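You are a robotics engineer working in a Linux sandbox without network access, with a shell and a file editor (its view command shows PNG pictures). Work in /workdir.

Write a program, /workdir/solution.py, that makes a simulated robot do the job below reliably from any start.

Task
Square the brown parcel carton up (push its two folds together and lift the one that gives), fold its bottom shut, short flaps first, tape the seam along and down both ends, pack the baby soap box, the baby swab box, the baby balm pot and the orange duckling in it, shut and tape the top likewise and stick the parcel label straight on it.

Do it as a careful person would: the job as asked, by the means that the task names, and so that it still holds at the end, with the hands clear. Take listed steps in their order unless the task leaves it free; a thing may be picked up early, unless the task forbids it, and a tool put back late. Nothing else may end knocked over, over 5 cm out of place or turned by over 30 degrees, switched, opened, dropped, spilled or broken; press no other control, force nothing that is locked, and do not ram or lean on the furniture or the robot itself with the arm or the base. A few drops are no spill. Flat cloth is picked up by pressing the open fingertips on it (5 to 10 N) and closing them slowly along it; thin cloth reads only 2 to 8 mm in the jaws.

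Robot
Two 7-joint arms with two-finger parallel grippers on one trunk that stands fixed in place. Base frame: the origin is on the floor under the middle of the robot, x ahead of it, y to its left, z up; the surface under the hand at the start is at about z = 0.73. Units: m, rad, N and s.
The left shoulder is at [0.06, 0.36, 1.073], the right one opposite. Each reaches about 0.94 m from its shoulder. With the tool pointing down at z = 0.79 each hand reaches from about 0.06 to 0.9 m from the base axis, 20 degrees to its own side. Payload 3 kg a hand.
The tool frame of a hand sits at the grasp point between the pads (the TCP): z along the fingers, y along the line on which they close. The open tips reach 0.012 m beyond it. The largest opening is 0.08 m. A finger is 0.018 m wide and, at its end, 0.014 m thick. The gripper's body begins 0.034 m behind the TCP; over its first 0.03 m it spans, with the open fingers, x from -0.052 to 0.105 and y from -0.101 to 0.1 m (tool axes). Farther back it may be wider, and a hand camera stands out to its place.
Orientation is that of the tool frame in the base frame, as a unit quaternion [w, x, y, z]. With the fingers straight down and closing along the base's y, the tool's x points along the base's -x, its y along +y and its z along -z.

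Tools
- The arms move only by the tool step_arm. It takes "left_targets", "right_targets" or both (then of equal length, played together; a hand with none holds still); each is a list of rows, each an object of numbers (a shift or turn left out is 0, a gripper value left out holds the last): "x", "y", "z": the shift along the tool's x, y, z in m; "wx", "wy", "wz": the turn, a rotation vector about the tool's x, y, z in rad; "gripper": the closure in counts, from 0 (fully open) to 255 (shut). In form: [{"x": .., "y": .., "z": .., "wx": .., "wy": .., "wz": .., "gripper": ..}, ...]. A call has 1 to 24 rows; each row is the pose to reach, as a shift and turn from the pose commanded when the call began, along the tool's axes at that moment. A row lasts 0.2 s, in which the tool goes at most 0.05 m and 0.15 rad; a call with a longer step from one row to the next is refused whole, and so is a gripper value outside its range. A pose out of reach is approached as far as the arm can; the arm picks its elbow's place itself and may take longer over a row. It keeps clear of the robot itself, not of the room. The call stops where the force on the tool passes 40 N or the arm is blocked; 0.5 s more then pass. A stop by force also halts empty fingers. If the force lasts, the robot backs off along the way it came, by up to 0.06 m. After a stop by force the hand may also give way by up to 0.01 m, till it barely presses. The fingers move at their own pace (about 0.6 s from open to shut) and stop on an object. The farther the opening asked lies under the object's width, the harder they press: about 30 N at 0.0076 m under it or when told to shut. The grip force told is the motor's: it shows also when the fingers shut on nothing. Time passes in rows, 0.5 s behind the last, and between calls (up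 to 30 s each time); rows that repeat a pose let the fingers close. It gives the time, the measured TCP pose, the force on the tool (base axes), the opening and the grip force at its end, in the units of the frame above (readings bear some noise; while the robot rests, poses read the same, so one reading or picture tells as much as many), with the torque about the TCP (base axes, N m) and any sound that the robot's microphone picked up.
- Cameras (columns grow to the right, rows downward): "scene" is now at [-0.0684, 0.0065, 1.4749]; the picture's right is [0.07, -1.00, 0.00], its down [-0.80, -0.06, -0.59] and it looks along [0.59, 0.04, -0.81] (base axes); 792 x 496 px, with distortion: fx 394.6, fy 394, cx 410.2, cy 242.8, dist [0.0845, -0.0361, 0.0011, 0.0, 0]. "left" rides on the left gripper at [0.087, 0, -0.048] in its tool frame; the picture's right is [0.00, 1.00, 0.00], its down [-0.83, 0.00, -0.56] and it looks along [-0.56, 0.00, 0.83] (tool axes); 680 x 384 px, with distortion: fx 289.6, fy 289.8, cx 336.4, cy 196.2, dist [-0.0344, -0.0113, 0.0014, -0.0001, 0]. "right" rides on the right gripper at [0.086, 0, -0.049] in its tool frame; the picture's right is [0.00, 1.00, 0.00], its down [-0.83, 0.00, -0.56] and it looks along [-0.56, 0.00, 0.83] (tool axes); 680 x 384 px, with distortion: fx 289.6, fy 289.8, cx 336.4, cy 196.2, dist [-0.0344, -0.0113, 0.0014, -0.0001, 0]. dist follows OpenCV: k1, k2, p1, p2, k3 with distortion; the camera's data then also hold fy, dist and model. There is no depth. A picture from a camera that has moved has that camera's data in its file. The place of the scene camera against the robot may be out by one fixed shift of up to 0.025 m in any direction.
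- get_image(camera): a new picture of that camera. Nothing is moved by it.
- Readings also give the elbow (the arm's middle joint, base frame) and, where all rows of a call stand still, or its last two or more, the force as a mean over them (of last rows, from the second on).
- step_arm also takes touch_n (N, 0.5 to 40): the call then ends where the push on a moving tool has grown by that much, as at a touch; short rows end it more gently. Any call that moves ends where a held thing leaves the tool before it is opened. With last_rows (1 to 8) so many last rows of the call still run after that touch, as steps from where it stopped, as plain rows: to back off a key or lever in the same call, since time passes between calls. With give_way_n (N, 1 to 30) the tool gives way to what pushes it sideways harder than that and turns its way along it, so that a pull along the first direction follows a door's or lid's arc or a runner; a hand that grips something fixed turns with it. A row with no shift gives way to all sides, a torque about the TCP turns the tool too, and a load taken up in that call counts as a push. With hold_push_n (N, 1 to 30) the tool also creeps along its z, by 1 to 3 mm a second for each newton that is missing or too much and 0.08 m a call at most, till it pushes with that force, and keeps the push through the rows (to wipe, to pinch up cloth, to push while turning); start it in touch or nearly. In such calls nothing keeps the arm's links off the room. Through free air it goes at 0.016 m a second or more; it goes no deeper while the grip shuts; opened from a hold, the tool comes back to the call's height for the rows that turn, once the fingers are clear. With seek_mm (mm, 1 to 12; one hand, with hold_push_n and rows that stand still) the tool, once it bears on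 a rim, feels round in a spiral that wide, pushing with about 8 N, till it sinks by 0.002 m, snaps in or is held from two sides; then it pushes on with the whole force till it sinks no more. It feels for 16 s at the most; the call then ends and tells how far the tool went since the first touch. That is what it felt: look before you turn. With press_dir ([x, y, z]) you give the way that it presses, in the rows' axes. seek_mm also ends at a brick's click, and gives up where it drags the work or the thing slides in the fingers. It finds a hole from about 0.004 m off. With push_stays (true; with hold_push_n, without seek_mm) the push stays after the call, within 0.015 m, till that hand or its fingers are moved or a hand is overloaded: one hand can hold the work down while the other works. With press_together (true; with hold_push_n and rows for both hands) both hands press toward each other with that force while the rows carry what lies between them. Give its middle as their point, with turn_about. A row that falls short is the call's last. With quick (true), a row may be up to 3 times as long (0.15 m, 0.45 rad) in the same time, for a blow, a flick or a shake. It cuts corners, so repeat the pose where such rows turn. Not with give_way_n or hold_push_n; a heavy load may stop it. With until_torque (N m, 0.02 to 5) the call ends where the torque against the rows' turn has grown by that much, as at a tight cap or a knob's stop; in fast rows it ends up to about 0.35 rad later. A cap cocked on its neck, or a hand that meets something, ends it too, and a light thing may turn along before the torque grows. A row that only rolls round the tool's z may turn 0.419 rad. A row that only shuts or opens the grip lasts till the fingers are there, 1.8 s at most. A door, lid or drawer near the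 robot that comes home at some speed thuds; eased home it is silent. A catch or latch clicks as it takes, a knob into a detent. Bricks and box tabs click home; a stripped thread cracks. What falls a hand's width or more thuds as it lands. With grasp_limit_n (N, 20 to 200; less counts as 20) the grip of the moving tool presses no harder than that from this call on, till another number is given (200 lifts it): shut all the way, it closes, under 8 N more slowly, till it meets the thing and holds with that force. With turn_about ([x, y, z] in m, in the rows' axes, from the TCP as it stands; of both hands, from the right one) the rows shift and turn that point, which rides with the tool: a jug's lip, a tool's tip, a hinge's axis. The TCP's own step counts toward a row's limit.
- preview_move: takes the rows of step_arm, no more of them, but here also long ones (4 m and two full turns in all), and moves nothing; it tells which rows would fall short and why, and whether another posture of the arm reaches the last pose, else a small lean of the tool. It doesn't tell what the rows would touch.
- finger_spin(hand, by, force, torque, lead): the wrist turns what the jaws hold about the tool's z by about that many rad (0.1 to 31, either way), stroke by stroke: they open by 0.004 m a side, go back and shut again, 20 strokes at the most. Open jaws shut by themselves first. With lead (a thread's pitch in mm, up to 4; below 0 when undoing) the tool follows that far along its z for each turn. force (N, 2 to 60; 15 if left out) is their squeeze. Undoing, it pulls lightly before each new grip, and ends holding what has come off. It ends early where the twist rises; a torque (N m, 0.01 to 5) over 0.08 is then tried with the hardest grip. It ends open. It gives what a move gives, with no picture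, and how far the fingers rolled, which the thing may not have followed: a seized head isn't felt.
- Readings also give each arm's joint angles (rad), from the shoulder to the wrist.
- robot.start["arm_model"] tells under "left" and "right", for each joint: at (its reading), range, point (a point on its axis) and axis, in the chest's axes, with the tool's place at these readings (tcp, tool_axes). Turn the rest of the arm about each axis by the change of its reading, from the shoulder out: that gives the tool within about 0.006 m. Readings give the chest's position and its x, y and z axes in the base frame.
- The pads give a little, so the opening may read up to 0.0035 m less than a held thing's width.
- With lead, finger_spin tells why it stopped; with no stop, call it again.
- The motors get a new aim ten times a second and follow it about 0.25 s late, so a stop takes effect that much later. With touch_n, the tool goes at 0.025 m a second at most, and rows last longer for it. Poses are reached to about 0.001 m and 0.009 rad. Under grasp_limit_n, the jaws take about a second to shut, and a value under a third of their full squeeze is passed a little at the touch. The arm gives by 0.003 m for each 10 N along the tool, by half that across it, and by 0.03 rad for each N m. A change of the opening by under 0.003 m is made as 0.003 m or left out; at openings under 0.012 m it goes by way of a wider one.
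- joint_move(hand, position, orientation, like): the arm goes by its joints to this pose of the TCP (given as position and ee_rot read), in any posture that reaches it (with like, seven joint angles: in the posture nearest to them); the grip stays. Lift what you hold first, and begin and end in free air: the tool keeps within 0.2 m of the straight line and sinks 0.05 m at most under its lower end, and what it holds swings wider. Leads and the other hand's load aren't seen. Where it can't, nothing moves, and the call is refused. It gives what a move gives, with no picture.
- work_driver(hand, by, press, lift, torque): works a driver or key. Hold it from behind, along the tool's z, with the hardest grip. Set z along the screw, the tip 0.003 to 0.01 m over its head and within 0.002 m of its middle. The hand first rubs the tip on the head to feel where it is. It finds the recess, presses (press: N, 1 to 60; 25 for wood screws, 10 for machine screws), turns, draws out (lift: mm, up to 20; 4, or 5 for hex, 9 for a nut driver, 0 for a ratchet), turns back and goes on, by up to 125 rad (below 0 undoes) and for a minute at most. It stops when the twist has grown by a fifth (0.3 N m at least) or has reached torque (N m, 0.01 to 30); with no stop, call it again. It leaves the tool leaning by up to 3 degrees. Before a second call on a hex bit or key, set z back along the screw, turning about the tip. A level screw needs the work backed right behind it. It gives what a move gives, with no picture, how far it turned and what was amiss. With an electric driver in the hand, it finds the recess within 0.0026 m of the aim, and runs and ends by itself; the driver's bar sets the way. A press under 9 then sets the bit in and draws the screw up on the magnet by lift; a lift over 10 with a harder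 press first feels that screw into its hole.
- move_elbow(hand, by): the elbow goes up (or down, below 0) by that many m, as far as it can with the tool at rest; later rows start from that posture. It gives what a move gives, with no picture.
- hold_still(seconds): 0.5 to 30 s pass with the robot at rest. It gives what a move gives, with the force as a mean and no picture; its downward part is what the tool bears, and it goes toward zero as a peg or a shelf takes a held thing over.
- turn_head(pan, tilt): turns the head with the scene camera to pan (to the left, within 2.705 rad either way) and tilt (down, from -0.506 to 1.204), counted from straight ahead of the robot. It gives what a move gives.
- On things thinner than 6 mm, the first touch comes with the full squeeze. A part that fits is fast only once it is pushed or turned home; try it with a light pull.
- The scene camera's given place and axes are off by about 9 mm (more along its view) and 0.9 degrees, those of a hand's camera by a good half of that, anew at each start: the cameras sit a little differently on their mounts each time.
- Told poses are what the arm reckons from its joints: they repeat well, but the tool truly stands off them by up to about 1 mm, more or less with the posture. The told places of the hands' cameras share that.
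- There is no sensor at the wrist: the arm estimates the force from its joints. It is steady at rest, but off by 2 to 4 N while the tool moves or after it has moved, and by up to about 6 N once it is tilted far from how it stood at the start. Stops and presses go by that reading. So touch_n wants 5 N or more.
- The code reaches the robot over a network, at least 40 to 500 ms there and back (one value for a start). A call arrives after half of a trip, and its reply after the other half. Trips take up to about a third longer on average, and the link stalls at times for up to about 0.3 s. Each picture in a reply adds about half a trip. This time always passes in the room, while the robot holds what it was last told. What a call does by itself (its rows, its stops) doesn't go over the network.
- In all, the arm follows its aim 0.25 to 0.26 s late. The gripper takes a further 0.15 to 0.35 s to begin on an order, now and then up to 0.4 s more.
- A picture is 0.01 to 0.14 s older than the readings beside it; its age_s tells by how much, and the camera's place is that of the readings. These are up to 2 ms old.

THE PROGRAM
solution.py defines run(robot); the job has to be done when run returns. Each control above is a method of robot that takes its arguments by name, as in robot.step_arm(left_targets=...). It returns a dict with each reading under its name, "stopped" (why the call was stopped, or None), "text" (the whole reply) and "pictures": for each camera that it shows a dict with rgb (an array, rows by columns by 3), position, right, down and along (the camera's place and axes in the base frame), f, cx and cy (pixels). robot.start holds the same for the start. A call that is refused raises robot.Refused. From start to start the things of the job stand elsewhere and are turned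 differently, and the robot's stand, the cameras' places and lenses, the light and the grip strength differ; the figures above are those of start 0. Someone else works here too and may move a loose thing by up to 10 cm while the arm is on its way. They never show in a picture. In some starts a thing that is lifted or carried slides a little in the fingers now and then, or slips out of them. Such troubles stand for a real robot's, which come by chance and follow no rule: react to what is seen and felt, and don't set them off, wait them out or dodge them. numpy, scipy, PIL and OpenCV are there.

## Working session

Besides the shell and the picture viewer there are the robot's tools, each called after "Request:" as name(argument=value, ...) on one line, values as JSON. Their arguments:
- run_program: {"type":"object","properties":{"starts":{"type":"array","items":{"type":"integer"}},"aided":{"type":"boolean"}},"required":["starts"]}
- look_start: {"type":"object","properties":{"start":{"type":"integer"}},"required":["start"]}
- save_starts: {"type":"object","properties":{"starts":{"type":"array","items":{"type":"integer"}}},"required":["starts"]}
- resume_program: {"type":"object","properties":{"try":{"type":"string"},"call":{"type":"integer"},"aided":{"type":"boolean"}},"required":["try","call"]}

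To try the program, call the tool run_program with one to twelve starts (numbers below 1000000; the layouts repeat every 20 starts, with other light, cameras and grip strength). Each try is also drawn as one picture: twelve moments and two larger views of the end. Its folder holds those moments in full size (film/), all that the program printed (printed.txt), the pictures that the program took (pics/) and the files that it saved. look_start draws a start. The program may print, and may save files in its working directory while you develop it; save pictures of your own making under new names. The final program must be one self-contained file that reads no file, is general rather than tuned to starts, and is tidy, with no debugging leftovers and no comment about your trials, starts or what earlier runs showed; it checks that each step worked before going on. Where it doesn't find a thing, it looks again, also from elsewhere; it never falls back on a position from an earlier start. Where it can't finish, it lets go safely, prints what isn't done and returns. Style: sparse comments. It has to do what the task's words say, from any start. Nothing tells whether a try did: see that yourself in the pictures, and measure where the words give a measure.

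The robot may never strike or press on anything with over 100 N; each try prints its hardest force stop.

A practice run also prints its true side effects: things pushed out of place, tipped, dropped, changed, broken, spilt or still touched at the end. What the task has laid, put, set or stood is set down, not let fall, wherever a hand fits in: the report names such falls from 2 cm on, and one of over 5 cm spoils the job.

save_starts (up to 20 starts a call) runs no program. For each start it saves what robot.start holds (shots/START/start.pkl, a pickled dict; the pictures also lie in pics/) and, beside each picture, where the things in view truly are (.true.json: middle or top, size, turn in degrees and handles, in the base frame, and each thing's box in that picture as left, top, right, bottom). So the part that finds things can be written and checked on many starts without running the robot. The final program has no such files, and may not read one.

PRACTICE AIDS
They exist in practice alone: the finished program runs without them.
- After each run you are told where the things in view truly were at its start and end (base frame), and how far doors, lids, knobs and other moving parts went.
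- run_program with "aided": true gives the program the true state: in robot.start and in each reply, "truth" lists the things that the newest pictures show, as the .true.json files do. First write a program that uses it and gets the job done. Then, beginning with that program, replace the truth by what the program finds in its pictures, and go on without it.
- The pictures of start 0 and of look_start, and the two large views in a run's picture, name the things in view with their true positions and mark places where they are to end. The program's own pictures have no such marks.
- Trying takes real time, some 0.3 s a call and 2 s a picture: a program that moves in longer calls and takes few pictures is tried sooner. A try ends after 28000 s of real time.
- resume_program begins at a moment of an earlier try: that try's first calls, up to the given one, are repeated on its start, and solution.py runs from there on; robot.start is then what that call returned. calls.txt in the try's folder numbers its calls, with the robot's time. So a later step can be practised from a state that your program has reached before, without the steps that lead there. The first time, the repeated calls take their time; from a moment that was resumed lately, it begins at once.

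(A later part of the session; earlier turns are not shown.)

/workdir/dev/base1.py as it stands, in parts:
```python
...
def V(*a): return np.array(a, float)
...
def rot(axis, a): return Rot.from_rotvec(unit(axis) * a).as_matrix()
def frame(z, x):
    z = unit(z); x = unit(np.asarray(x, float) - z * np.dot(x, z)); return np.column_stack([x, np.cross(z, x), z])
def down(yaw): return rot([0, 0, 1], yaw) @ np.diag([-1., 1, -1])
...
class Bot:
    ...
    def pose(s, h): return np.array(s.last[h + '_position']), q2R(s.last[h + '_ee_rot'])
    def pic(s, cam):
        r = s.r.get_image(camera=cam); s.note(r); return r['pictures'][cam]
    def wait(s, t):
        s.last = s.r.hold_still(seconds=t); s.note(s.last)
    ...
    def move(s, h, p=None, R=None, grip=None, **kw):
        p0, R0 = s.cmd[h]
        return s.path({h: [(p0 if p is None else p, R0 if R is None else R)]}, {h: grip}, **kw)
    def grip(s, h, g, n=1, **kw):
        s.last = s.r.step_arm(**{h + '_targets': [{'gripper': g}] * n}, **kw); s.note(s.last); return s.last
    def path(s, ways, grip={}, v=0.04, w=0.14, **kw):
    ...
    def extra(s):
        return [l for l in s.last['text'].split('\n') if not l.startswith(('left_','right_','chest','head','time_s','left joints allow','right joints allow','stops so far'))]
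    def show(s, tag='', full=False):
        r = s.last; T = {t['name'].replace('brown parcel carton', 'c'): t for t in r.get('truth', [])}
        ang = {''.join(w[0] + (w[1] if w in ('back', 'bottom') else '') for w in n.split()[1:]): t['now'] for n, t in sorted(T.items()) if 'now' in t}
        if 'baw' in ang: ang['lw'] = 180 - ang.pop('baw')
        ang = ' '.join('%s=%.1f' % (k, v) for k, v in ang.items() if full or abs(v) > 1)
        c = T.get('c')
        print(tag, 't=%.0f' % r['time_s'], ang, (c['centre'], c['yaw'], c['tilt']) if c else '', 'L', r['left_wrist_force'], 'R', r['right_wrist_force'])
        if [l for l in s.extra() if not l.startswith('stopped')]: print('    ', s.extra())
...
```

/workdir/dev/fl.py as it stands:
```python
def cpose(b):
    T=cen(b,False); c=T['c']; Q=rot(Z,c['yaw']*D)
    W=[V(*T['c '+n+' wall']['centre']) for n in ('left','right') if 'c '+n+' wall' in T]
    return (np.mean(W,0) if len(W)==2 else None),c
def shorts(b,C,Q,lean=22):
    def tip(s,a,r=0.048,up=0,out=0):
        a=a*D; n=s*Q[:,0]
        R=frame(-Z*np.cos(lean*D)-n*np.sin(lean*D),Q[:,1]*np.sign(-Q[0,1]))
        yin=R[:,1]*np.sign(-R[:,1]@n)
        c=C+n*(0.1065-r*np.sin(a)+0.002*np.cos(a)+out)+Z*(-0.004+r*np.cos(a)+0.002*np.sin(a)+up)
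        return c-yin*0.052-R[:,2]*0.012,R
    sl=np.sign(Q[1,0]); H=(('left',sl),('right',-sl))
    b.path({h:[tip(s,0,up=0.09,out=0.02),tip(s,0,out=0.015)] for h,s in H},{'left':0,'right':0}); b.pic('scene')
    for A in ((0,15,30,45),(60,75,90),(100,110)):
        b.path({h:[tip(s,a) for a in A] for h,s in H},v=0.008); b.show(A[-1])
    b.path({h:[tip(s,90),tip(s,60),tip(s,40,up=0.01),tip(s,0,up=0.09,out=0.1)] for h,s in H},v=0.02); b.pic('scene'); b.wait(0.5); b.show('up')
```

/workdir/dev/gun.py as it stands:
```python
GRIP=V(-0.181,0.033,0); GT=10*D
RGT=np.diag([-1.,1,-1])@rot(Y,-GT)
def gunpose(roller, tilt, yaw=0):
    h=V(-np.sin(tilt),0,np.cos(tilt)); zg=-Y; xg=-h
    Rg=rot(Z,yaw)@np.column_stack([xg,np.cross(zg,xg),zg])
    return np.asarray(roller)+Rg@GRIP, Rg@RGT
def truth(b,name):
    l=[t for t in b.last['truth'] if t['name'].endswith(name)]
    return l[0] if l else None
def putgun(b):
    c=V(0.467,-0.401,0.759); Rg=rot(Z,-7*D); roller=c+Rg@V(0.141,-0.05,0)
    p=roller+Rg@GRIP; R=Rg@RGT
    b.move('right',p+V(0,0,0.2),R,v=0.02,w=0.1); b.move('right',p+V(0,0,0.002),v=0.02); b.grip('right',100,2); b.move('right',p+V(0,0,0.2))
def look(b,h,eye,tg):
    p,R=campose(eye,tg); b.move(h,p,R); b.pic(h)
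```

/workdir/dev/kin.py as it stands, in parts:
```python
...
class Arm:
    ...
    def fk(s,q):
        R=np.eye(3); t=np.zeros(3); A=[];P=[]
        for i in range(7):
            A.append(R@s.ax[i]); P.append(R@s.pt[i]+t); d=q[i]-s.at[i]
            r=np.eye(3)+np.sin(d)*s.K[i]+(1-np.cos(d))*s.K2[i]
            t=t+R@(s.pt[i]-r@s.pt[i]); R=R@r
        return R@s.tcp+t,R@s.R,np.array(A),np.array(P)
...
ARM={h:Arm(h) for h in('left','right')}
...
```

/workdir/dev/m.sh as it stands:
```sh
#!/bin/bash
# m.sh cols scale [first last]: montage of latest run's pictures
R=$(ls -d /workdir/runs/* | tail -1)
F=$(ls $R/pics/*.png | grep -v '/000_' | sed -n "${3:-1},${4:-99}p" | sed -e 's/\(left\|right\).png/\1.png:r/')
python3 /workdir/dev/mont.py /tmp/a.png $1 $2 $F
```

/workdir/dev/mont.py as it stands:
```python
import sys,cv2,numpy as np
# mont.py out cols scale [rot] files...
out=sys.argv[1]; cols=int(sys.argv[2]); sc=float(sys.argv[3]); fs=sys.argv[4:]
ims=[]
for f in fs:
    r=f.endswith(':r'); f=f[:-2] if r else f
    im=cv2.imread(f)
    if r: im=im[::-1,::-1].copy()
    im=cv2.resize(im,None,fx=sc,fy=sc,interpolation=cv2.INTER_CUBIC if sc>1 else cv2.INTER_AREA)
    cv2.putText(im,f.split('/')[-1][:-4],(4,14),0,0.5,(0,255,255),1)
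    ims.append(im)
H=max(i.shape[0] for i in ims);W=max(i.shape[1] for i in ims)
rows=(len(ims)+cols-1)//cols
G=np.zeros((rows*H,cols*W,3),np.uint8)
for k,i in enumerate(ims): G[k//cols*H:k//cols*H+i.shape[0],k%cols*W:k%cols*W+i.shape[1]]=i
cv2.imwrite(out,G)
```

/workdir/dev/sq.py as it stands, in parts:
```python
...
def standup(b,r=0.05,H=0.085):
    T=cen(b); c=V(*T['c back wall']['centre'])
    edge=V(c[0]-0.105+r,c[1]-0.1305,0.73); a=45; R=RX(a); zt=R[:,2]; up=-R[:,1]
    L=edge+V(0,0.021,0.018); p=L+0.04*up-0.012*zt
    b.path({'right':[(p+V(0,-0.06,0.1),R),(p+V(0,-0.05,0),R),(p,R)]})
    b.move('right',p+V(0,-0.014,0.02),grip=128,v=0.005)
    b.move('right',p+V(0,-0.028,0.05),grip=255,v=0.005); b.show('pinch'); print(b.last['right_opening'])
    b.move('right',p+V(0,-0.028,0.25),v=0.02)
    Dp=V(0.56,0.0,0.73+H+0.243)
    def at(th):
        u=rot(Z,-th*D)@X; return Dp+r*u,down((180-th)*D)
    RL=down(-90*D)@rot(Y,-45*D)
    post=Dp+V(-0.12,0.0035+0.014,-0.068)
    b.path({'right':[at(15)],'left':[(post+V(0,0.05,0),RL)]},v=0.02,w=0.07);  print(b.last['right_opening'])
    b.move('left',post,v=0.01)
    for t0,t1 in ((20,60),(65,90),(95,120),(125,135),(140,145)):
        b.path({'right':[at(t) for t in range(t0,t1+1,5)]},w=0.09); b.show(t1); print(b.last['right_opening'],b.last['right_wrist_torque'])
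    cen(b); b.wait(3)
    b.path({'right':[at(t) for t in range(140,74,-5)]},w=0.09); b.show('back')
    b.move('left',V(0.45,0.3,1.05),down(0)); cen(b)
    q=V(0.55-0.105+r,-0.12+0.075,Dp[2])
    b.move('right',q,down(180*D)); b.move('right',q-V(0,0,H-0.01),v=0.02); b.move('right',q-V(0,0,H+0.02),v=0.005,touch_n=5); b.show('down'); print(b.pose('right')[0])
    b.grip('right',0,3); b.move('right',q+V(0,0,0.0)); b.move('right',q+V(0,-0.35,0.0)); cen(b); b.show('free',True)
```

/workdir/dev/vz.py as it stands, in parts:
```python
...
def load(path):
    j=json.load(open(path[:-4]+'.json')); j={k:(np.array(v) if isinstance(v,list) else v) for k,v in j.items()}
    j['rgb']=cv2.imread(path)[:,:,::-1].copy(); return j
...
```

View /tmp/a.png

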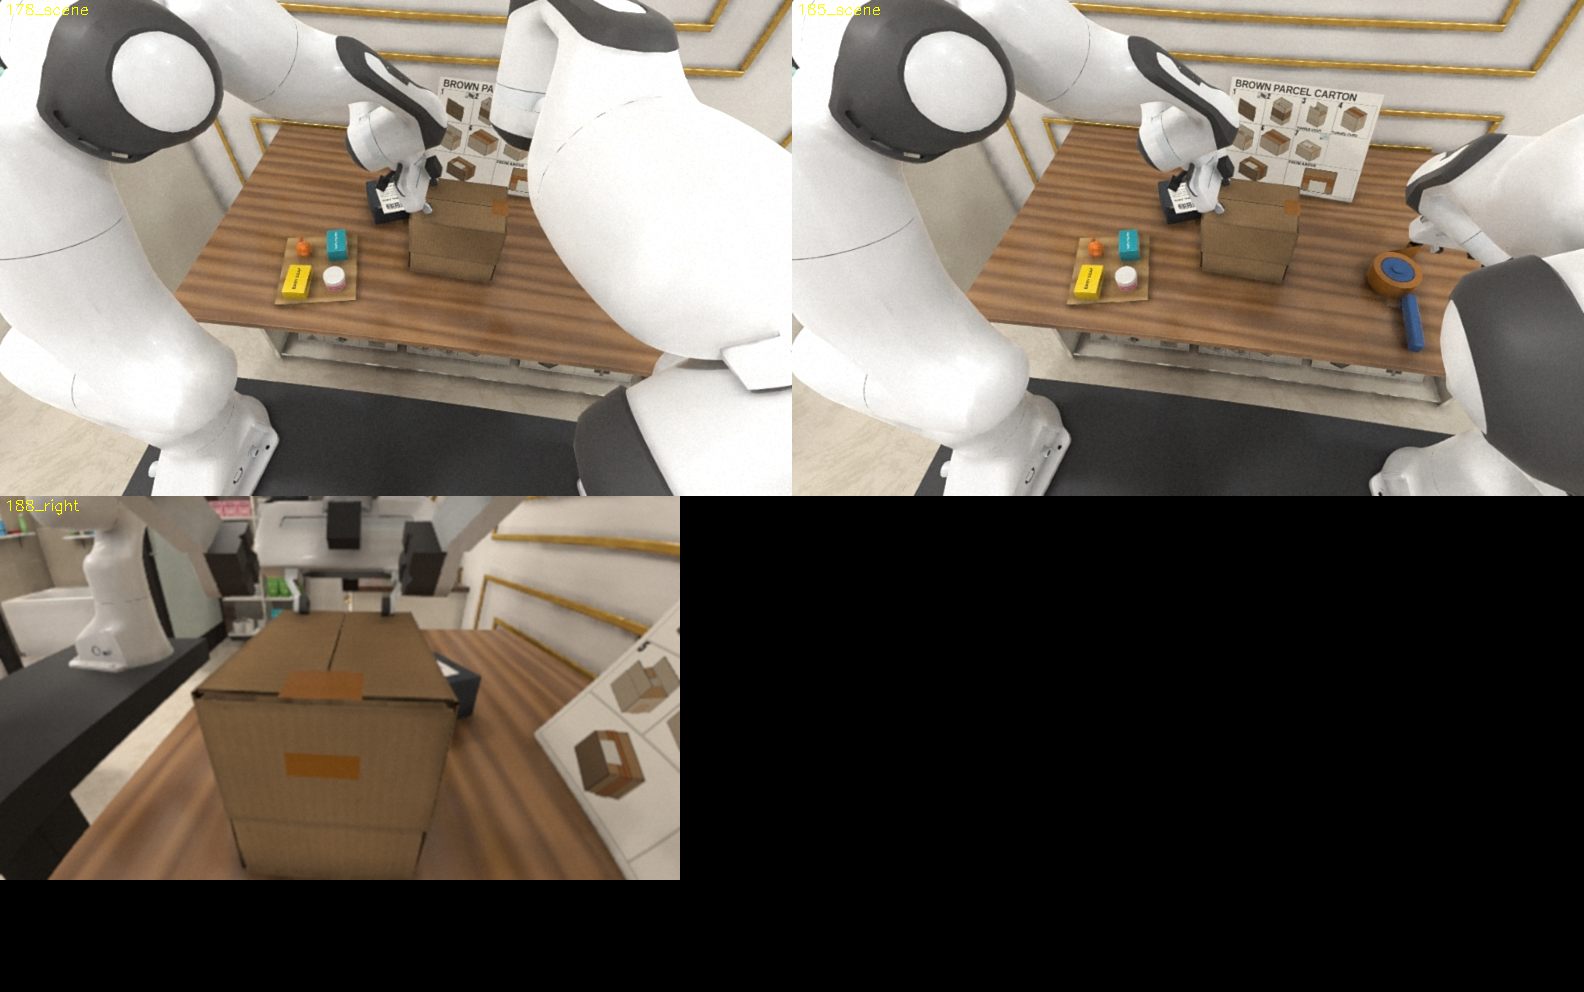

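```bash
cd /workdir/dev; cat > /tmp/k2.py <<'E'
import sys; sys.path.insert(0,'/workdir/dev')
from kin import *
exec(open('/workdir/dev/gun.py').read())
a=ARM['right']
def ik0(p,R,q,q3,it=25):
    q=q.copy(); q[2]=q3; idx=[0,1,3,4,5,6]
    for k in range(it):
        t,r,A,P=a.fk(q)
        e=np.r_[p-t,Rot.from_matrix(R@r.T).as_rotvec()*0.3]
        if np.abs(e).max()<1e-4: break
        J=np.r_[np.cross(A,t-P).T,A.T*0.3][:,idx]
        dq=J.T@np.linalg.solve(J@J.T+1e-5*np.eye(6),e); dq*=min(1,0.5/np.abs(dq).max()); q[idx]+=dq
    return q,np.abs(e).max()
def tp(C,az,top):
    Q=rot(Z,az*D)
    W=[(0.121,-0.05,-25),(0.1,0.0125,10),(0,0.0125,12),(-0.09,0.0125,15),(-0.11,0.012,45),(-0.121,-0.055,55)]
    return [gunpose(V(*C,top)+Q@V(x,0,z),t*D,az*D) for x,z,t in W]
def best(T):
    bm=(-9,None)
    for q5,q6 in ((0,1),(1.5,1),(-1.5,1),(0,-0.3),(2.5,0.8),(-2.5,0.8)):
        q,e=ik0(*T[2],V(0.5,0.2,0,2.0,q5,q6,0),0,40)
        if e>1e-3 or q[3]<0: continue
        q[6]=(q[6]+0.785+np.pi)%(2*np.pi)-np.pi-0.785; q[4]=(q[4]+np.pi)%(2*np.pi)-np.pi
        Qs=[q]; ok=True
        for seq in (T[1::-1],T[3:]):
            qq=q
            for p,R in seq:
                qq,e=ik0(p,R,qq,0); Qs.append(qq); ok&=e<1e-3
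        if not ok: continue
        Qs=np.array(Qs); m=min((Qs-a.lo).min(),(a.hi-Qs).min())
        if m>bm[0]: bm=(m,Qs)
    return bm
if __name__=='__main__':
  AZ=(-130,-110,-90,-70,-45,-20,0,20,40,60)
  print(' '*22,' '.join('%5d'%x for x in AZ))
  for nm,RGT in (('n12',down(0)@rot(Y,-12*D)),('f10',down(np.pi)@rot(Y,10*D)),('f45',down(np.pi)@rot(Y,45*D))):
   for C in ((0.45,-0.15),(0.5,-0.05),(0.55,-0.15),(0.55,0),(0.62,-0.1)):
    print(nm,'%-18s'%(C,),' '.join('%5.2f'%min(best(tp(C,az,top))[0] for top in (0.92,0.845)) for az in AZ))
E
time python3 /tmp/k2.py; python3 - <<'E'
import json,glob,numpy as np
for s in range(20):
    T={}
    for f in glob.glob(f'/workdir/shots/{s}/pics/*.true.json'):
        for t in json.load(open(f))['things']: T[t['name']]=t
    print(s,*['%s %s %s|'%(k[-8:],T[k]['centre'][:2],T[k].get('yaw')) if k in T else '-' for k in ('brown parcel carton','gift board','label feeder','blue tape gun','parcel leaflet')])
E
```

```text
                        -130  -110   -90   -70   -45   -20     0    20    40    60
n12 (0.45, -0.15)      -0.34 -0.26 -0.56 -0.89 -1.04 -0.37 -9.00 -0.13  0.29  0.60
n12 (0.5, -0.05)       -9.00 -0.03 -0.11 -0.74 -0.85 -0.36 -0.11 -0.04 -9.00 -9.00
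n12 (0.55, -0.15)      -0.06  0.05 -0.51 -0.77 -0.75 -0.04 -0.15  0.16 -9.00 -9.00
n12 (0.55, 0)          -9.00 -9.00  0.01 -0.62 -0.73 -0.28  0.11 -9.00 -9.00 -9.00
n12 (0.62, -0.1)       -9.00  0.29 -0.34 -0.94 -0.68  0.11 -9.00 -9.00 -9.00 -9.00
f10 (0.45, -0.15)      -1.16 -1.29 -1.00 -0.94 -1.00 -0.48 -1.09 -0.33 -0.30 -0.31
f10 (0.5, -0.05)       -9.00 -1.24 -1.44 -0.88 -0.88 -0.47 -0.35 -0.28 -9.00 -9.00
f10 (0.55, -0.15)      -1.19 -1.35 -0.99 -0.77 -0.70 -0.40 -0.31 -0.24 -9.00 -9.00
f10 (0.55, 0)          -9.00 -9.00 -1.39 -0.76 -0.76 -0.45 -0.31 -9.00 -9.00 -9.00
f10 (0.62, -0.1)       -9.00 -1.29 -1.52 -0.64 -0.65 -0.36 -9.00 -9.00 -9.00 -9.00
f45 (0.45, -0.15)      -9.00 -0.36 -0.24 -0.72 -0.42 -0.74 -9.00 -9.00 -0.25 -0.31
f45 (0.5, -0.05)       -9.00 -9.00 -2.07 -0.13 -0.34 -1.25 -0.72 -9.00 -9.00 -9.00
f45 (0.55, -0.15)      -9.00 -1.77 -0.13 -0.19 -0.53 -0.87 -0.44 -9.00 -9.00 -9.00
f45 (0.55, 0)          -9.00 -9.00 -9.00 -0.05 -0.35 -1.20 -9.00 -9.00 -9.00 -9.00
f45 (0.62, -0.1)       -9.00 -9.00 -0.04 -0.13 -0.46 -0.84 -9.00 -9.00 -9.00 -9.00
0 l carton [0.424, -0.065] -23.0| ft board [0.395, 0.267] 149.0| l feeder [0.652, 0.277] -103.0| - -
1 l carton [0.42, -0.332] -24.0| ft board [0.408, 0.042] -135.0| l feeder [0.642, 0.081] -96.0| tape gun [0.422, -0.579] -1.0| -
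2 l carton [0.546, -0.271] 28.0| ft board [0.571, 0.189] -59.0| l feeder [0.836, 0.048] -84.0| - -
3 l carton [0.449, -0.151] 6.0| - l feeder [0.639, 0.19] -104.0| - -
4 l carton [0.494, -0.246] 9.0| ft board [0.503, 0.221] 179.0| l feeder [0.723, 0.197] -92.0| tape gun [0.539, -0.478] 0.0| -
5 l carton [0.363, -0.131] 0.0| ft board [0.409, 0.203] -122.0| l feeder [0.638, 0.182] -76.0| - -
6 l carton [0.532, -0.016] -10.0| ft board [0.503, 0.303] -142.0| - - -
7 l carton [0.432, -0.179] 21.0| ft board [0.441, 0.174] -51.0| - tape gun [0.497, -0.474] 18.0| -
8 l carton [0.467, -0.281] -15.0| ft board [0.444, 0.132] 68.0| - tape gun [0.504, -0.521] -26.0| -
9 l carton [0.401, -0.064] -32.0| ft board [0.398, 0.237] -80.0| l feeder [0.615, 0.233] -87.0| -  leaflet [0.85, -0.068] -81.0|
10 l carton [0.549, -0.197] 11.0| ft board [0.554, 0.087] -156.0| l feeder [0.76, 0.091] -88.0| - -
11 - ft board [0.416, 0.177] -120.0| l feeder [0.649, 0.164] -110.0| tape gun [0.461, -0.536] -3.0|  leaflet [0.825, -0.217] -107.0|
12 l carton [0.473, -0.128] 40.0| ft board [0.432, 0.267] -157.0| l feeder [0.734, 0.146] -100.0| tape gun [0.47, -0.471] 16.0| -
13 - - l feeder [0.613, 0.149] -108.0| - -
14 l carton [0.563, -0.013] 9.0| ft board [0.506, 0.275] 46.0| - - -
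15 l carton [0.494, -0.199] -15.0| ft board [0.501, 0.105] -61.0| l feeder [0.771, 0.171] -65.0| tape gun [0.565, -0.462] -15.0| -
16 l carton [0.476, -0.196] -10.0| - - -  leaflet [0.852, -0.209] -93.0|
17 l carton [0.496, -0.028] -39.0| ft board [0.451, 0.25] -85.0| l feeder [0.736, 0.338] -54.0| tape gun [0.578, -0.358] 3.0|  leaflet [0.903, -0.002] -99.0|
18 l carton [0.43, -0.16] -18.0| ft board [0.433, 0.155] 101.0| l feeder [0.654, 0.266] -118.0| tape gun [0.455, -0.414] -7.0| -
19 l carton [0.496, -0.112] 0.0| ft board [0.457, 0.307] -79.0| - tape gun [0.467, -0.401] -7.0| -
real	0m16.245s
user	0m15.930s
sys	0m0.132s
```

```bash
cd /workdir; cat >> dev/fl.py <<'E'
def cp(b):
    b.pic('scene'); b.wait(0.5)
    t=truth(b,'inside'); return V(*t['top'][:2],0.9185),t['yaw']
E
cat > dev/e16.py <<'E'
def run(robot):
    b = Bot(robot)
    pl,Rl=b.cmd['left']; pr,Rr=b.cmd['right']
    b.path({'left':[(pl+V(0,0,0.12),Rl)],'right':[(pr+V(0,-0.02,0.1),Rr)]},v=0.02)
    b.path({'right':[(V(0.5,-0.4,1.05),down(30*D))]},{'right':0}); C,az=cp(b); b.show('rest',True)
    az=86
    def A(C,az,z,x=0): return C+rot(Z,az*D)@V(x,0,z+0.012),down(az*D)
    b.path({'left':[A(C,az,0.1,-0.03),A(C,az,0.05,-0.03)]},{'left':20})
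    for z in (0.035,0.02,0.005,-0.002,-0.005):
        b.path({'left':[A(C,az,z,-0.03)]},v=0.008); b.show(z)
    C1=V(0.47,-0.13,C[2])
    for f in (0.2,0.4,0.6,0.8,1):
        b.path({'left':[A(C+(C1-C)*f,az+(35-az)*f,-0.005,-0.03)]},v=0.01,w=0.05); b.show(f)
    print(cp(b))
E
cat dev/base1.py dev/sq.py dev/fl.py dev/gun.py dev/e16.py > solution.py
```

```text
(no output)
```

Request:
resume_program(try="029_start19", call=98, aided=true)

```text
start 19: the program ran to its end; ended at 203 s after 17 calls; force stops 0; side effects: pc carton back bottom is still touched; pc carton front bottom is still touched; picture: runs/034_start19/film.png
truly, at the start (base frame, m): brown parcel carton middle [0.496, -0.112, 0.732], turned 0.0 degrees; baby soap box middle [0.394, 0.339, 0.754], turned 5.0 degrees; brown parcel carton inside top [0.496, -0.162, 0.808], turned 0.0 degrees; baby swab box middle [0.516, 0.272, 0.759], turned 15.0 degrees; baby balm pot middle [0.411, 0.252, 0.758], turned -79.0 degrees; orange duckling middle [0.5, 0.359, 0.761], turned -149.0 degrees; parcel label middle [0.673, 0.147, 0.805], turned -67.0 degrees; brown parcel carton left bottom flap middle [0.466, -0.202, 0.738], turned to 0.0 degrees (shut 90.0, open 0.0); brown parcel carton left wall middle [0.465, -0.112, 0.738], turned to 2.0 degrees (shut 90.0, open 0.0); brown parcel carton front bottom flap middle [0.496, -0.206, 0.732], turned to 0.0 degrees (shut 90.0, open 0.0); brown parcel carton back bottom flap middle [0.646, -0.206, 0.741], turned to 0.0 degrees (shut 90.0, open 0.0); brown parcel carton back wall middle [0.645, -0.112, 0.741], turned to 178.0 degrees (shut 90.0, open 0.0); brown parcel carton left top flap middle [0.465, -0.022, 0.738], turned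 to 0.0 degrees (shut 90.0, open 0.0); gift board middle [0.457, 0.307, 0.734], turned -79.0 degrees; brown parcel carton front top flap middle [0.495, -0.018, 0.732], turned to 0.0 degrees (shut 90.0, open 0.0); blue tape gun middle [0.467, -0.401, 0.759], turned -7.0 degrees
truly, at the end (base frame, m): brown parcel carton middle [0.427, -0.062, 0.861], turned -144.0 degrees; baby soap box middle [0.394, 0.339, 0.754], turned 5.0 degrees; brown parcel carton inside top [0.473, -0.124, 0.911], turned -144.0 degrees; baby swab box middle [0.516, 0.272, 0.759], turned 15.0 degrees; baby balm pot middle [0.411, 0.252, 0.758], turned -79.0 degrees; orange duckling middle [0.5, 0.359, 0.761], turned -149.0 degrees; parcel label middle [0.673, 0.147, 0.805], turned -67.0 degrees; brown parcel carton right bottom flap middle [0.416, -0.168, 0.913], turned to 89.7 degrees (shut 90.0, open 0.0); brown parcel carton back bottom flap middle [0.49, -0.159, 0.918], turned to 88.5 degrees (shut 90.0, open 0.0); brown parcel carton front bottom flap middle [0.45, -0.093, 0.917], turned to 89.5 degrees (shut 90.0, open 0.0); brown parcel carton right wall middle [0.384, -0.189, 0.861], turned to 87.4 degrees (shut 90.0, open 0.0); brown parcel carton back wall middle [0.513, -0.19, 0.861], turned to 92.6 degrees (shut 90.0, open 0.0); brown parcel carton right top flap middle [0.385, -0.189, 0.771], turned to 0.9 degrees (shut 90.0, open 0.0); brown parcel carton back top flap middle [0.513, -0.19, 0.768], turned to -0.7 degrees (shut 90.0, open 0.0); brown parcel carton front top flap middle [0.43, -0.065, 0.768], turned to 5.4 degrees (shut 90.0, open 0.0); blue tape gun middle [0.467, -0.401, 0.759], turned -7.0 degrees
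truly, parts that move: brown parcel carton left bottom flap turns from 90 (shut) to 0 (open) degrees: 0 at the start, 0 to 90 on the way, 89.7 at the end; brown parcel carton left wall turns from 90 (shut) to 0 (open) degrees: 2 at the start, 2 to 90.2 on the way, 87.4 at the end; brown parcel carton front bottom flap turns from 90 (shut) to 0 (open) degrees: 0 at the start, 0 to 90.3 on the way, 89.5 at the end; brown parcel carton back bottom flap turns from 90 (shut) to 0 (open) degrees: 0 at the start, 0 to 90.3 on the way, 88.5 at the end; brown parcel carton back wall turns from 90 (shut) to 0 (open) degrees: 178 at the start, 89.8 to 178 on the way, 92.6 at the end; brown parcel carton left top flap turns from 90 (shut) to 0 (open) degrees: 0 at the start, 0 to 0 on the way, 0 at the end; brown parcel carton front top flap turns from 90 (shut) to 0 (open) degrees: 0 at the start, -0.1 to 7.7 on the way, 5.4 at the end; brown parcel carton right bottom flap turns from 90 (shut) to 0 (open) degrees: 90 at the start, 86.9 to 90 on the way, 89.7 at the end
rest t=184 babof=47.2 fbof=52.2 ftf=0.3 lbof=87.3 lw=89.6 rbof=86.9 rw=89.6 ([0.47, -0.027, 0.861], -98.0, 90) L [-0.1, -4.2, -1.5] R [0.6, -0.9, 0.7]
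  !short left 0.006 [1.265, 0.464, -0.618, 1.784, 0.316, 0.997, 2.033] []
0.035 t=189 babof=48.1 fbof=52.0 lbof=87.3 lw=89.7 rbof=86.9 rw=89.7 ([0.47, -0.027, 0.861], -98.0, 90) L [0.6, -1.2, -0.3] R [1.3, -1.6, 0.9]
0.02 t=190 babof=60.0 fbof=63.3 lbof=88.0 lw=89.7 rbof=87.9 rw=89.7 ([0.469, -0.027, 0.861], -98.0, 90) L [0.6, -0.9, 5.2] R [1.2, -1.4, 1.0]
0.005 t=191 babof=76.4 fbof=78.7 lbof=89.0 lw=89.7 rbof=88.9 rw=89.7 ([0.469, -0.027, 0.861], -98.0, 90) L [2.2, -4.2, 6.0] R [1.2, -1.5, 1.0]
-0.002 t=192 babof=84.3 fbof=85.5 lbof=89.4 lw=89.7 rbof=89.4 rw=89.7 ([0.469, -0.027, 0.861], -98.0, 90) L [0.5, -0.3, 7.7] R [1.3, -1.5, 0.9]
-0.005 t=193 babof=88.0 fbof=88.7 lbof=89.6 lw=89.7 rbof=89.6 rw=89.7 ([0.469, -0.027, 0.861], -98.0, 90) L [0.1, -2.2, 8.5] R [1.3, -1.4, 0.9]
0.2 t=194 babof=89.4 fbof=89.6 ftf=6.9 lbof=89.7 lw=87.4 rbof=89.7 rw=87.4 ([0.456, -0.033, 0.861], -104.0, 90) L [2.8, 0.6, 9.2] R [1.4, -1.1, 0.8]
0.4 t=196 babof=88.9 fbof=89.7 ftf=6.2 lbof=89.7 lw=87.4 rbof=89.7 rw=87.4 ([0.445, -0.039, 0.861], -113.0, 90) L [4.1, 0.7, 10.5] R [1.5, -0.9, 1.0]
0.6 t=198 babof=89.2 fbof=89.9 ftf=7.7 lbof=89.7 lw=87.4 rbof=89.7 rw=87.4 ([0.437, -0.045, 0.861], -124.0, 90) L [1.6, 0.4, 8.7] R [1.4, -0.4, 1.5]
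0.8 t=200 babof=88.7 fbof=89.5 ftf=7.0 lbof=89.7 lw=87.4 rbof=89.7 rw=87.4 ([0.431, -0.053, 0.861], -134.0, 90) L [2.3, 1.4, 7.0] R [1.0, -0.2, 1.2]
1 t=201 babof=88.5 fbof=89.5 ftf=5.4 lbof=89.7 lw=87.4 rbof=89.7 rw=87.4 ([0.427, -0.062, 0.861], -144.0, 90) L [3.5, -1.6, 9.7] R [1.0, -0.2, 1.2]
(array([ 0.473 , -0.124 ,  0.9185]), -144.0)
```

```bash
cd /workdir; cat $(ls -d runs/* | tail -1)/printed.txt | cut -c1-330 | head -4
```

```text
rest t=184 babof=47.2 fbof=52.2 ftf=0.3 lbof=87.3 lw=89.6 rbof=86.9 rw=89.6 ([0.47, -0.027, 0.861], -98.0, 90) L [-0.1, -4.2, -1.5] R [0.6, -0.9, 0.7]
  !short left 0.006 [1.265, 0.464, -0.618, 1.784, 0.316, 0.997, 2.033] []
0.035 t=189 babof=48.1 fbof=52.0 lbof=87.3 lw=89.7 rbof=86.9 rw=89.7 ([0.47, -0.027, 0.861], -98.0, 90) L [0.6, -1.2, -0.3] R [1.3, -1.6, 0.9]
0.02 t=190 babof=60.0 fbof=63.3 lbof=88.0 lw=89.7 rbof=87.9 rw=89.7 ([0.469, -0.027, 0.861], -98.0, 90) L [0.6, -0.9, 5.2] R [1.2, -1.4, 1.0]
```

```bash
cd /workdir; tail -1 runs/034_start19/calls.txt; cat > dev/e17.py <<'E'
def run(robot):
    global RGT
    b = Bot(robot); C,az=cp(b); az+=180; Q=rot(Z,az*D)
    def A(z,x): return C+Q@V(x,0,z+0.012),down(az*D)
    b.path({'left':[A(0.02,-0.03),A(0.06,-0.03),A(0.06,-0.075)]},{'left':60},v=0.01); C,az=cp(b); az+=180; Q=rot(Z,az*D); print(C,az)
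    b.path({'left':[A(0.05,-0.075),A(-0.008,-0.075)]},v=0.008); b.show('A'); C,az=cp(b); az+=180; Q=rot(Z,az*D); print(C,az)
    c=V(0.467,-0.401,0.759); Rg=rot(Z,-7*D); roller=c+Rg@V(0.141,-0.05,0)
    RGT=down(0)@rot(Y,-5*D)
    p=roller+Rg@GRIP; R=Rg@RGT
    b.move('right',p+V(0,0,0.12),R,grip=100)
    b.move('right',p,R,v=0.03)
    b.grip('right',255,2); print(b.last['right_opening'],b.last['right_grip_force'])
    b.move('right',p+V(0,0,0.10),R,v=0.02)
    def G(x,z,t=0,y=0): return gunpose(C+Q@V(x,y,z),t*D,az*D)
    b.path({'right':[G(0.17,0.0,-10,-0.15),G(0.17,0.0,0)]},v=0.03,w=0.1); b.pic('scene'); b.pic('left'); b.wait(0.5)
    g=truth(b,'gun'); print(g,b.last['right_joint angles'],b.last['left_joint angles'])
E
cat dev/base1.py dev/sq.py dev/fl.py dev/gun.py dev/e17.py > solution.py
```

```text
115 202.8 s hold_still
```

Request:
resume_program(try="034_start19", call=115, aided=true)

```text
start 19: the program ran to its end; ended at 227 s after 16 calls; force stops 0; side effects: pc carton back bottom is still touched; pc carton front bottom is still touched; pc gun is still touched; picture: runs/035_start19/film.png
truly, at the start (base frame, m): brown parcel carton middle [0.496, -0.112, 0.732], turned 0.0 degrees; baby soap box middle [0.394, 0.339, 0.754], turned 5.0 degrees; brown parcel carton inside top [0.496, -0.162, 0.808], turned 0.0 degrees; baby swab box middle [0.516, 0.272, 0.759], turned 15.0 degrees; baby balm pot middle [0.411, 0.252, 0.758], turned -79.0 degrees; orange duckling middle [0.5, 0.359, 0.761], turned -149.0 degrees; parcel label middle [0.673, 0.147, 0.805], turned -67.0 degrees; brown parcel carton left bottom flap middle [0.466, -0.202, 0.738], turned to 0.0 degrees (shut 90.0, open 0.0); brown parcel carton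 left wall middle [0.465, -0.112, 0.738], turned to 2.0 degrees (shut 90.0, open 0.0); brown parcel carton front bottom flap middle [0.496, -0.206, 0.732], turned to 0.0 degrees (shut 90.0, open 0.0); brown parcel carton back bottom flap middle [0.646, -0.206, 0.741], turned to 0.0 degrees (shut 90.0, open 0.0); brown parcel carton back wall middle [0.645, -0.112, 0.741], turned to 178.0 degrees (shut 90.0, open 0.0); brown parcel carton left top flap middle [0.465, -0.022, 0.738], turned to 0.0 degrees (shut 90.0, open 0.0); gift board middle [0.457, 0.307, 0.734], turned -79.0 degrees; brown parcel carton front top flap middle [0.495, -0.018, 0.732], turned to 0.0 degrees (shut 90.0, open 0.0); blue tape gun middle [0.467, -0.401, 0.759], turned -7.0 degrees
truly, at the end (base frame, m): brown parcel carton middle [0.429, -0.059, 0.861], turned -144.0 degrees; baby soap box middle [0.394, 0.339, 0.754], turned 5.0 degrees; brown parcel carton inside top [0.474, -0.121, 0.911], turned -144.0 degrees; baby swab box middle [0.516, 0.272, 0.759], turned 15.0 degrees; baby balm pot middle [0.411, 0.252, 0.758], turned -79.0 degrees; orange duckling middle [0.5, 0.359, 0.761], turned -149.0 degrees; parcel label middle [0.673, 0.147, 0.805], turned -67.0 degrees; brown parcel carton right bottom flap middle [0.417, -0.165, 0.913], turned to 89.9 degrees (shut 90.0, open 0.0); blue tape gun middle [0.719, -0.131, 1.018], turned -177.0 degrees; brown parcel carton right wall middle [0.386, -0.186, 0.861], turned to 87.7 degrees (shut 90.0, open 0.0); brown parcel carton back bottom flap middle [0.492, -0.156, 0.917], turned to 90.2 degrees (shut 90.0, open 0.0); brown parcel carton front bottom flap middle [0.452, -0.09, 0.917], turned to 90.2 degrees (shut 90.0, open 0.0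); brown parcel carton back wall middle [0.515, -0.187, 0.861], turned to 92.3 degrees (shut 90.0, open 0.0); brown parcel carton left bottom flap middle [0.527, -0.082, 0.913], turned to 89.9 degrees (shut 90.0, open 0.0); brown parcel carton right top flap middle [0.386, -0.186, 0.772], turned to 0.9 degrees (shut 90.0, open 0.0); brown parcel carton left wall middle [0.558, -0.06, 0.861], turned to 87.7 degrees (shut 90.0, open 0.0)
truly, parts that move: brown parcel carton left bottom flap turns from 90 (shut) to 0 (open) degrees: 0 at the start, 0 to 90 on the way, 89.9 at the end; brown parcel carton left wall turns from 90 (shut) to 0 (open) degrees: 2 at the start, 2 to 90.2 on the way, 87.7 at the end; brown parcel carton front bottom flap turns from 90 (shut) to 0 (open) degrees: 0 at the start, 0 to 90.3 on the way, 90.2 at the end; brown parcel carton back bottom flap turns from 90 (shut) to 0 (open) degrees: 0 at the start, 0 to 90.3 on the way, 90.2 at the end; brown parcel carton back wall turns from 90 (shut) to 0 (open) degrees: 178 at the start, 89.8 to 178 on the way, 92.3 at the end; brown parcel carton left top flap turns from 90 (shut) to 0 (open) degrees: 0 at the start, 0 to 0 on the way, 0 at the end; brown parcel carton front top flap turns from 90 (shut) to 0 (open) degrees: 0 at the start, -0.1 to 7.7 on the way, 1.1 at the end; brown parcel carton right bottom flap turns from 90 (shut) to 0 (open) degrees: 90 at the start, 86.9 to 90 on the way, 89.9 at the end
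  !short left 0.007 [1.349, 0.368, -0.401, 1.834, 0.171, 0.974, 1.496] []
[ 0.473  -0.122   0.9185] 36.0
A t=212 babof=90.3 fbof=90.3 lbof=90.0 rbof=90.0 rw=87.6 lw=87.6 ([0.428, -0.06, 0.861], -144.0, 90) L [0.2, 0.5, 13.8] R [0.7, 0.2, 0.7]
[ 0.473  -0.123   0.9185] 36.0
0.0221 27.5
  !short right 0.139 [-0.075, 1.264, 0.429, 0.428, 0.789, 2.142, 1.381] ['right hand out of reach, approached as far as the arm can: row 17 (row 17: the arm is stretched; short by 0.007 m and 0.017 rad)']
{'name': 'blue tape gun', 'centre': [0.719, -0.131, 1.018], 'size': [0.307, 0.125, 0.058], 'yaw': -177.0, 'tilt': 94, 'foot_top_z': [0.858, 1.178], 'handles': [[0.716, -0.142, 1.112]]} [-0.075, 1.262, 0.429, 0.431, 0.787, 2.138, 1.379] [1.319, 0.447, -0.372, 1.868, 0.213, 0.867, 1.478]
```

```bash
cd /workdir; tail -1 $(ls -d runs/* | tail -1)/calls.txt; bash dev/m.sh 2 1 4
```

```text
131 226.9 s hold_still
```

View /tmp/a.png

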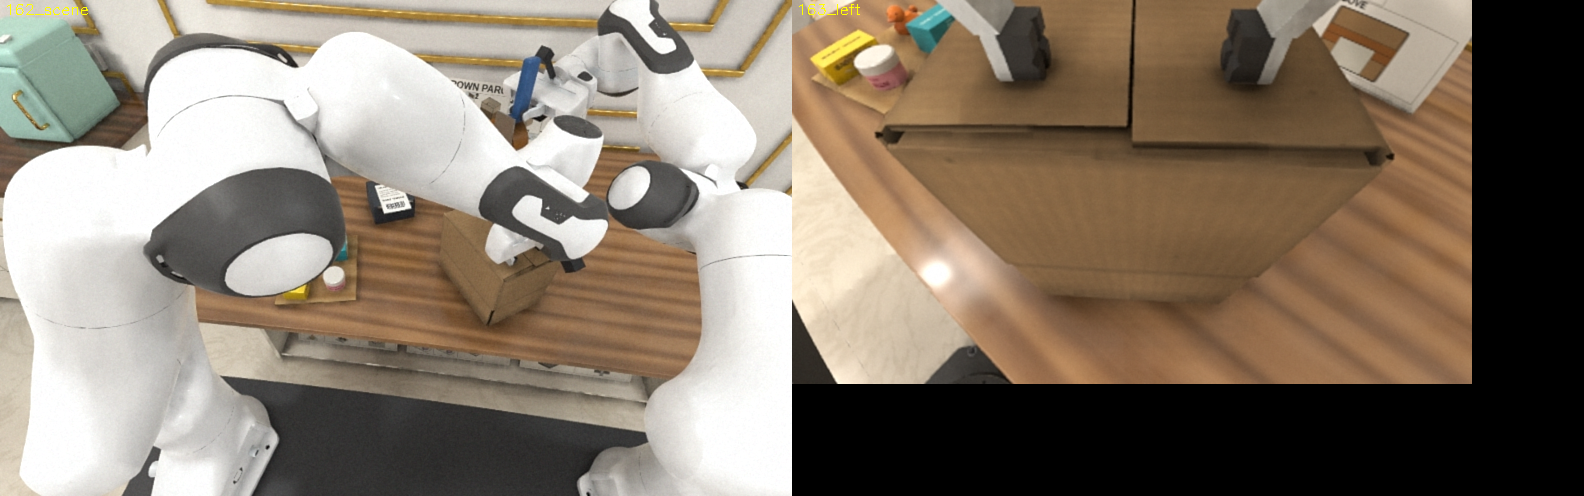

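```bash
cd /workdir; cat > dev/e18.py <<'E'
def sag(b):
    b.pic('scene'); b.pic('right'); b.wait(0.5); g=truth(b,'gun'); p,R=b.pose('right')
    d=(V(*g['handles'][0])-V(*g['centre']))@R
    return np.arctan2(-d[2],d[0])
def run(robot):
    global RGT
    b = Bot(robot); C=V(0.474,-0.122,0.9185); az=36; Q=rot(Z,az*D)
    s=sag(b); print('sag',s/D); RGT=down(0)@rot(Y,-s)
    def G(x,z,t=0,y=0): return gunpose(C+Q@V(x,y,z),t*D,az*D)
    def sh(t): 
        g=truth(b,'gun'); c=truth(b,'inside'); f=truth(b,'front bottom flap'); f2=truth(b,'back bottom flap')
        print(t,(V(*b.last['right_wrist_force'])@Q).round(1),(V(*b.last['right_wrist_torque'])@Q)[1].round(2),b.last['right_opening'],b.last['left_wrist_force'][2],b.extra(), c and (c['top'][:2],c['yaw']),f and f['now'],f2 and f2['now'])
    b.move('left',b.cmd['left'][0]-V(0,0,0.003))
    b.move('right',*G(0.14,-0.02,-10),v=0.02); s=sag(b); print('sag',s/D); RGT=down(0)@rot(Y,-s)
    b.move('right',*G(0.135,-0.048,-20),v=0.02); b.wait(0.5); sh('near'); print(b.last['right_joint angles'])
    for x in (0.121,0.112,0.106):
        b.move('right',*G(x,-0.048,-20),v=0.005); sh(x)
    for z in (-0.03,-0.01,0):
        b.move('right',*G(0.106,z,-20),v=0.005); sh(z)
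    for x,z,t in ((0.109,0.006,-15),(0.108,0.012,-5),(0.104,0.012,5),(0.098,0.0105,10),(0.08,0.0105,12),(0.06,0.0105,12)):
        b.move('right',*G(x,z,t),v=0.005); sh((x,z))
    p,R=b.cmd['left']
    b.move('left',p+V(0,0,0.02),v=0.005); sh('A off')
    RS=Q@frame(V(0,-np.sin(40*D),-np.cos(40*D)),Y)
    def S(z): return C+Q@V(0.0,0.058,z+0.005)-RS[:,2]*0.012,RS
    b.path({'left':[(p+Q@V(0,0.1,0.08),R),S(0.06),S(0.005)]},{'left':0}); b.pic('left'); b.path({'left':[S(-0.008)]},v=0.005); sh('S'); print(b.last['left_joint angles'])
    for x,z,t in ((0.02,0.0105,12),(-0.03,0.0105,12),(-0.08,0.0105,20),(-0.10,0.009,45),(-0.106,0.008,55),(-0.11,0.002,55),(-0.112,-0.005,55),(-0.109,-0.015,55),(-0.109,-0.035,55),(-0.109,-0.055,55),(-0.125,-0.055,55),(-0.14,-0.055,55),(-0.17,-0.04,50),(-0.17,0.03,30)):
        b.move('right',*G(x,z,t),v=0.005,w=0.05); sh((x,z))
        if z==-0.055: b.pic('left'); print(b.last['right_joint angles'])
    p,R=b.cmd['left']
    b.move('left',p+V(0,0,0.02),v=0.005); sh('A off'); b.move('left',p+Q@V(0,0.15,0.15));b.pic('left')
    putgun(b); b.pic('scene'); b.wait(0.5); b.show('end',True)
E
cat dev/base1.py dev/sq.py dev/fl.py dev/gun.py dev/e18.py > solution.py
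```

```text
(no output)
```

Request:
resume_program(try="035_start19", call=131, aided=true)

```text
start 19: the program ran to its end; ended at 321 s after 52 calls; force stops 0; side effects: none; picture: runs/036_start19/film.png
truly, at the start (base frame, m): brown parcel carton middle [0.496, -0.112, 0.732], turned 0.0 degrees; baby soap box middle [0.394, 0.339, 0.754], turned 5.0 degrees; brown parcel carton inside top [0.496, -0.162, 0.808], turned 0.0 degrees; baby swab box middle [0.516, 0.272, 0.759], turned 15.0 degrees; baby balm pot middle [0.411, 0.252, 0.758], turned -79.0 degrees; orange duckling middle [0.5, 0.359, 0.761], turned -149.0 degrees; parcel label middle [0.673, 0.147, 0.805], turned -67.0 degrees; brown parcel carton left bottom flap middle [0.466, -0.202, 0.738], turned to 0.0 degrees (shut 90.0, open 0.0); brown parcel carton left wall middle [0.465, -0.112, 0.738], turned to 2.0 degrees (shut 90.0, open 0.0); brown parcel carton front bottom flap middle [0.496, -0.206, 0.732], turned to 0.0 degrees (shut 90.0, open 0.0); brown parcel carton back bottom flap middle [0.646, -0.206, 0.741], turned to 0.0 degrees (shut 90.0, open 0.0); brown parcel carton back wall middle [0.645, -0.112, 0.741], turned to 178.0 degrees (shut 90.0, open 0.0); brown parcel carton left top flap middle [0.465, -0.022, 0.738], turned to 0.0 degrees (shut 90.0, open 0.0); gift board middle [0.457, 0.307, 0.734], turned -79.0 degrees; brown parcel carton front top flap middle [0.495, -0.018, 0.732], turned to 0.0 degrees (shut 90.0, open 0.0); blue tape gun middle [0.467, -0.401, 0.759], turned -7.0 degrees
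truly, at the end (base frame, m): brown parcel carton middle [0.429, -0.06, 0.861], turned -144.0 degrees; brown parcel carton inside top [0.474, -0.122, 0.911], turned -144.0 degrees; baby swab box middle [0.516, 0.272, 0.759], turned 15.0 degrees; baby balm pot middle [0.411, 0.252, 0.758], turned -79.0 degrees; parcel label middle [0.673, 0.147, 0.805], turned -67.0 degrees; blue tape gun middle [0.479, -0.408, 0.759], turned -7.0 degrees; brown parcel carton front bottom flap middle [0.451, -0.09, 0.917], turned to 90.3 degrees (shut 90.0, open 0.0); brown parcel carton right wall middle [0.385, -0.186, 0.861], turned to 87.7 degrees (shut 90.0, open 0.0); brown parcel carton right bottom flap middle [0.417, -0.165, 0.913], turned to 90.0 degrees (shut 90.0, open 0.0); brown parcel carton back wall middle [0.515, -0.187, 0.861], turned to 92.3 degrees (shut 90.0, open 0.0); brown parcel carton back bottom flap middle [0.492, -0.156, 0.917], turned to 90.3 degrees (shut 90.0, open 0.0); brown parcel carton left bottom flap middle [0.526, -0.082, 0.913], turned to 90.0 degrees (shut 90.0, open 0.0); brown parcel carton right top flap middle [0.386, -0.186, 0.772], turned to 0.8 degrees (shut 90.0, open 0.0); brown parcel carton back top flap middle [0.514, -0.187, 0.768], turned to 0.9 degrees (shut 90.0, open 0.0); brown parcel carton left wall middle [0.558, -0.061, 0.861], turned to 87.7 degrees (shut 90.0, open 0.0); brown parcel carton front top flap middle [0.429, -0.06, 0.768], turned to 1.1 degrees (shut 90.0, open 0.0)
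truly, parts that move: brown parcel carton left bottom flap turns from 90 (shut) to 0 (open) degrees: 0 at the start, 0 to 90 on the way, 90 at the end; brown parcel carton left wall turns from 90 (shut) to 0 (open) degrees: 2 at the start, 2 to 87.7 on the way, 87.7 at the end; brown parcel carton front bottom flap turns from 90 (shut) to 0 (open) degrees: 0 at the start, 0 to 90.3 on the way, 90.3 at the end; brown parcel carton back bottom flap turns from 90 (shut) to 0 (open) degrees: 0 at the start, 0 to 90.3 on the way, 90.3 at the end; brown parcel carton back wall turns from 90 (shut) to 0 (open) degrees: 178 at the start, 92.3 to 178 on the way, 92.3 at the end; brown parcel carton left top flap turns from 90 (shut) to 0 (open) degrees: 0 at the start, -1.3 to 0 on the way, -1.3 at the end; brown parcel carton front top flap turns from 90 (shut) to 0 (open) degrees: 0 at the start, 0 to 1.1 on the way, 1.1 at the end; brown parcel carton right bottom flap turns from 90 (shut) to 0 (open) degrees: 89.7 at the start, 88.6 to 90 on the way, 90 at the end
.2 13.9] -0.32 0.0237 17.0 [] ([0.474, -0.122], -144.0) 90.3 90.3
(0.06, 0.0105) [ 2.5 -1.3 12. ] -0.27 0.0237 17.4 ['right hand out of reach, approached as far as the arm can: row 4 (row 4: the arm would meet the other arm; short by 0.004 m and 0.0 rad)', 'heard: rip'] ([0.474, -0.122], -144.0) 90.3 90.3
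  !short left 0.008 [1.319, 0.429, -0.37, 1.862, 0.201, 0.894, 1.48] []
A off [ 2.8 -0.3 12.7] -0.23 0.0234 -2.3 [] ([0.474, -0.121], -144.0) 90.3 90.3
S [ 1.4 -1.4 13. ] -0.27 0.023 19.9 [] ([0.475, -0.122], -144.0) 90.3 90.3
[-0.065, 0.482, 1.121, 2.412, 0.97, -0.445, -1.168]
(0.02, 0.0105) [ 5.1  1.  21.7] -0.83 0.0243 19.9 ['heard: rip'] ([0.475, -0.122], -144.0) 90.3 90.3
(-0.03, 0.0105) [ 3.9  0.5 17.1] -0.71 0.025 19.7 ['heard: rip'] ([0.475, -0.122], -144.0) 90.3 90.3
(-0.08, 0.0105) [3.7 1.2 8.8] -0.2 0.0243 19.6 ['heard: rip, rip, rip'] ([0.475, -0.122], -144.0) 90.3 90.3
(-0.1, 0.009) [ 2.8 -0.3  5.3] -0.11 0.023 20.0 ['heard: rip, rip'] ([0.475, -0.122], -144.0) 90.3 90.3
(-0.106, 0.008) [2.6 1.1 7.5] -0.12 0.023 20.2 [] ([0.475, -0.122], -144.0) 90.3 90.3
(-0.11, 0.002) [ 0.7  0.8 11.7] -0.7 0.0234 19.7 [] ([0.475, -0.122], -144.0) 90.3 90.3
(-0.112, -0.005) [ 0.9  1.8 13.1] -0.74 0.0243 20.0 [] ([0.475, -0.122], -144.0) 90.3 90.3
(-0.109, -0.015) [ 0.6  2.  11.1] -0.9 0.0256 19.2 ['heard: rip'] ([0.475, -0.122], -144.0) 90.3 90.3
(-0.109, -0.035) [ 0.7  1.8 13.9] -1.03 0.0285 19.7 [] ([0.475, -0.123], -144.0) 90.3 90.3
(-0.109, -0.055) [ 1.4  0.2 13.5] -1.32 0.0317 19.7 [] ([0.475, -0.123], -144.0) 90.3 90.3
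[-0.593, -0.269, 0.243, 2.85, 0.887, 1.789, -0.628]
(-0.125, -0.055) [ 3.4  0.4 12.1] -1.26 0.0317 19.8 [] ([0.475, -0.122], -144.0) 90.3 90.3
[-0.614, -0.291, 0.216, 2.873, 0.843, 1.805, -0.642]
(-0.14, -0.055) [ 2.9  1.1 10.4] -1.29 0.0317 20.1 [] ([0.475, -0.122], -144.0) 90.3 90.3
[-0.635, -0.312, 0.19, 2.892, 0.799, 1.819, -0.658]
(-0.17, -0.04) [ 23.6 -10.1 -18. ] -0.71 0.0333 20.0 ['the right upper arm leant on something, up to 31 N'] ([0.475, -0.123], -144.0) 90.3 90.3
(-0.17, 0.03) [0.2 1.  0.9] 0.38 0.0224 19.1 ['the right upper arm leant on something, up to 27 N', 'heard: snap'] ([0.475, -0.122], -144.0) 90.3 90.3
A off [0.8 0.8 1.3] 0.39 0.0224 -2.9 [] ([0.474, -0.122], -144.0) 90.3 90.3
  !short right 0.007 [0.382, 0.414, -0.36, 2.529, 2.576, 0.124, -2.377] []
end t=321 babof=90.3 fbof=90.3 ftf=1.1 lbof=90.0 ltf=-1.3 lw=87.7 rbof=90.0 rtf=0.8 rw=87.7 ([0.429, -0.06, 0.861], -144.0, 90) L [1.1, -1.8, -3.2] R [0.2, -1.0, 0.6]
```

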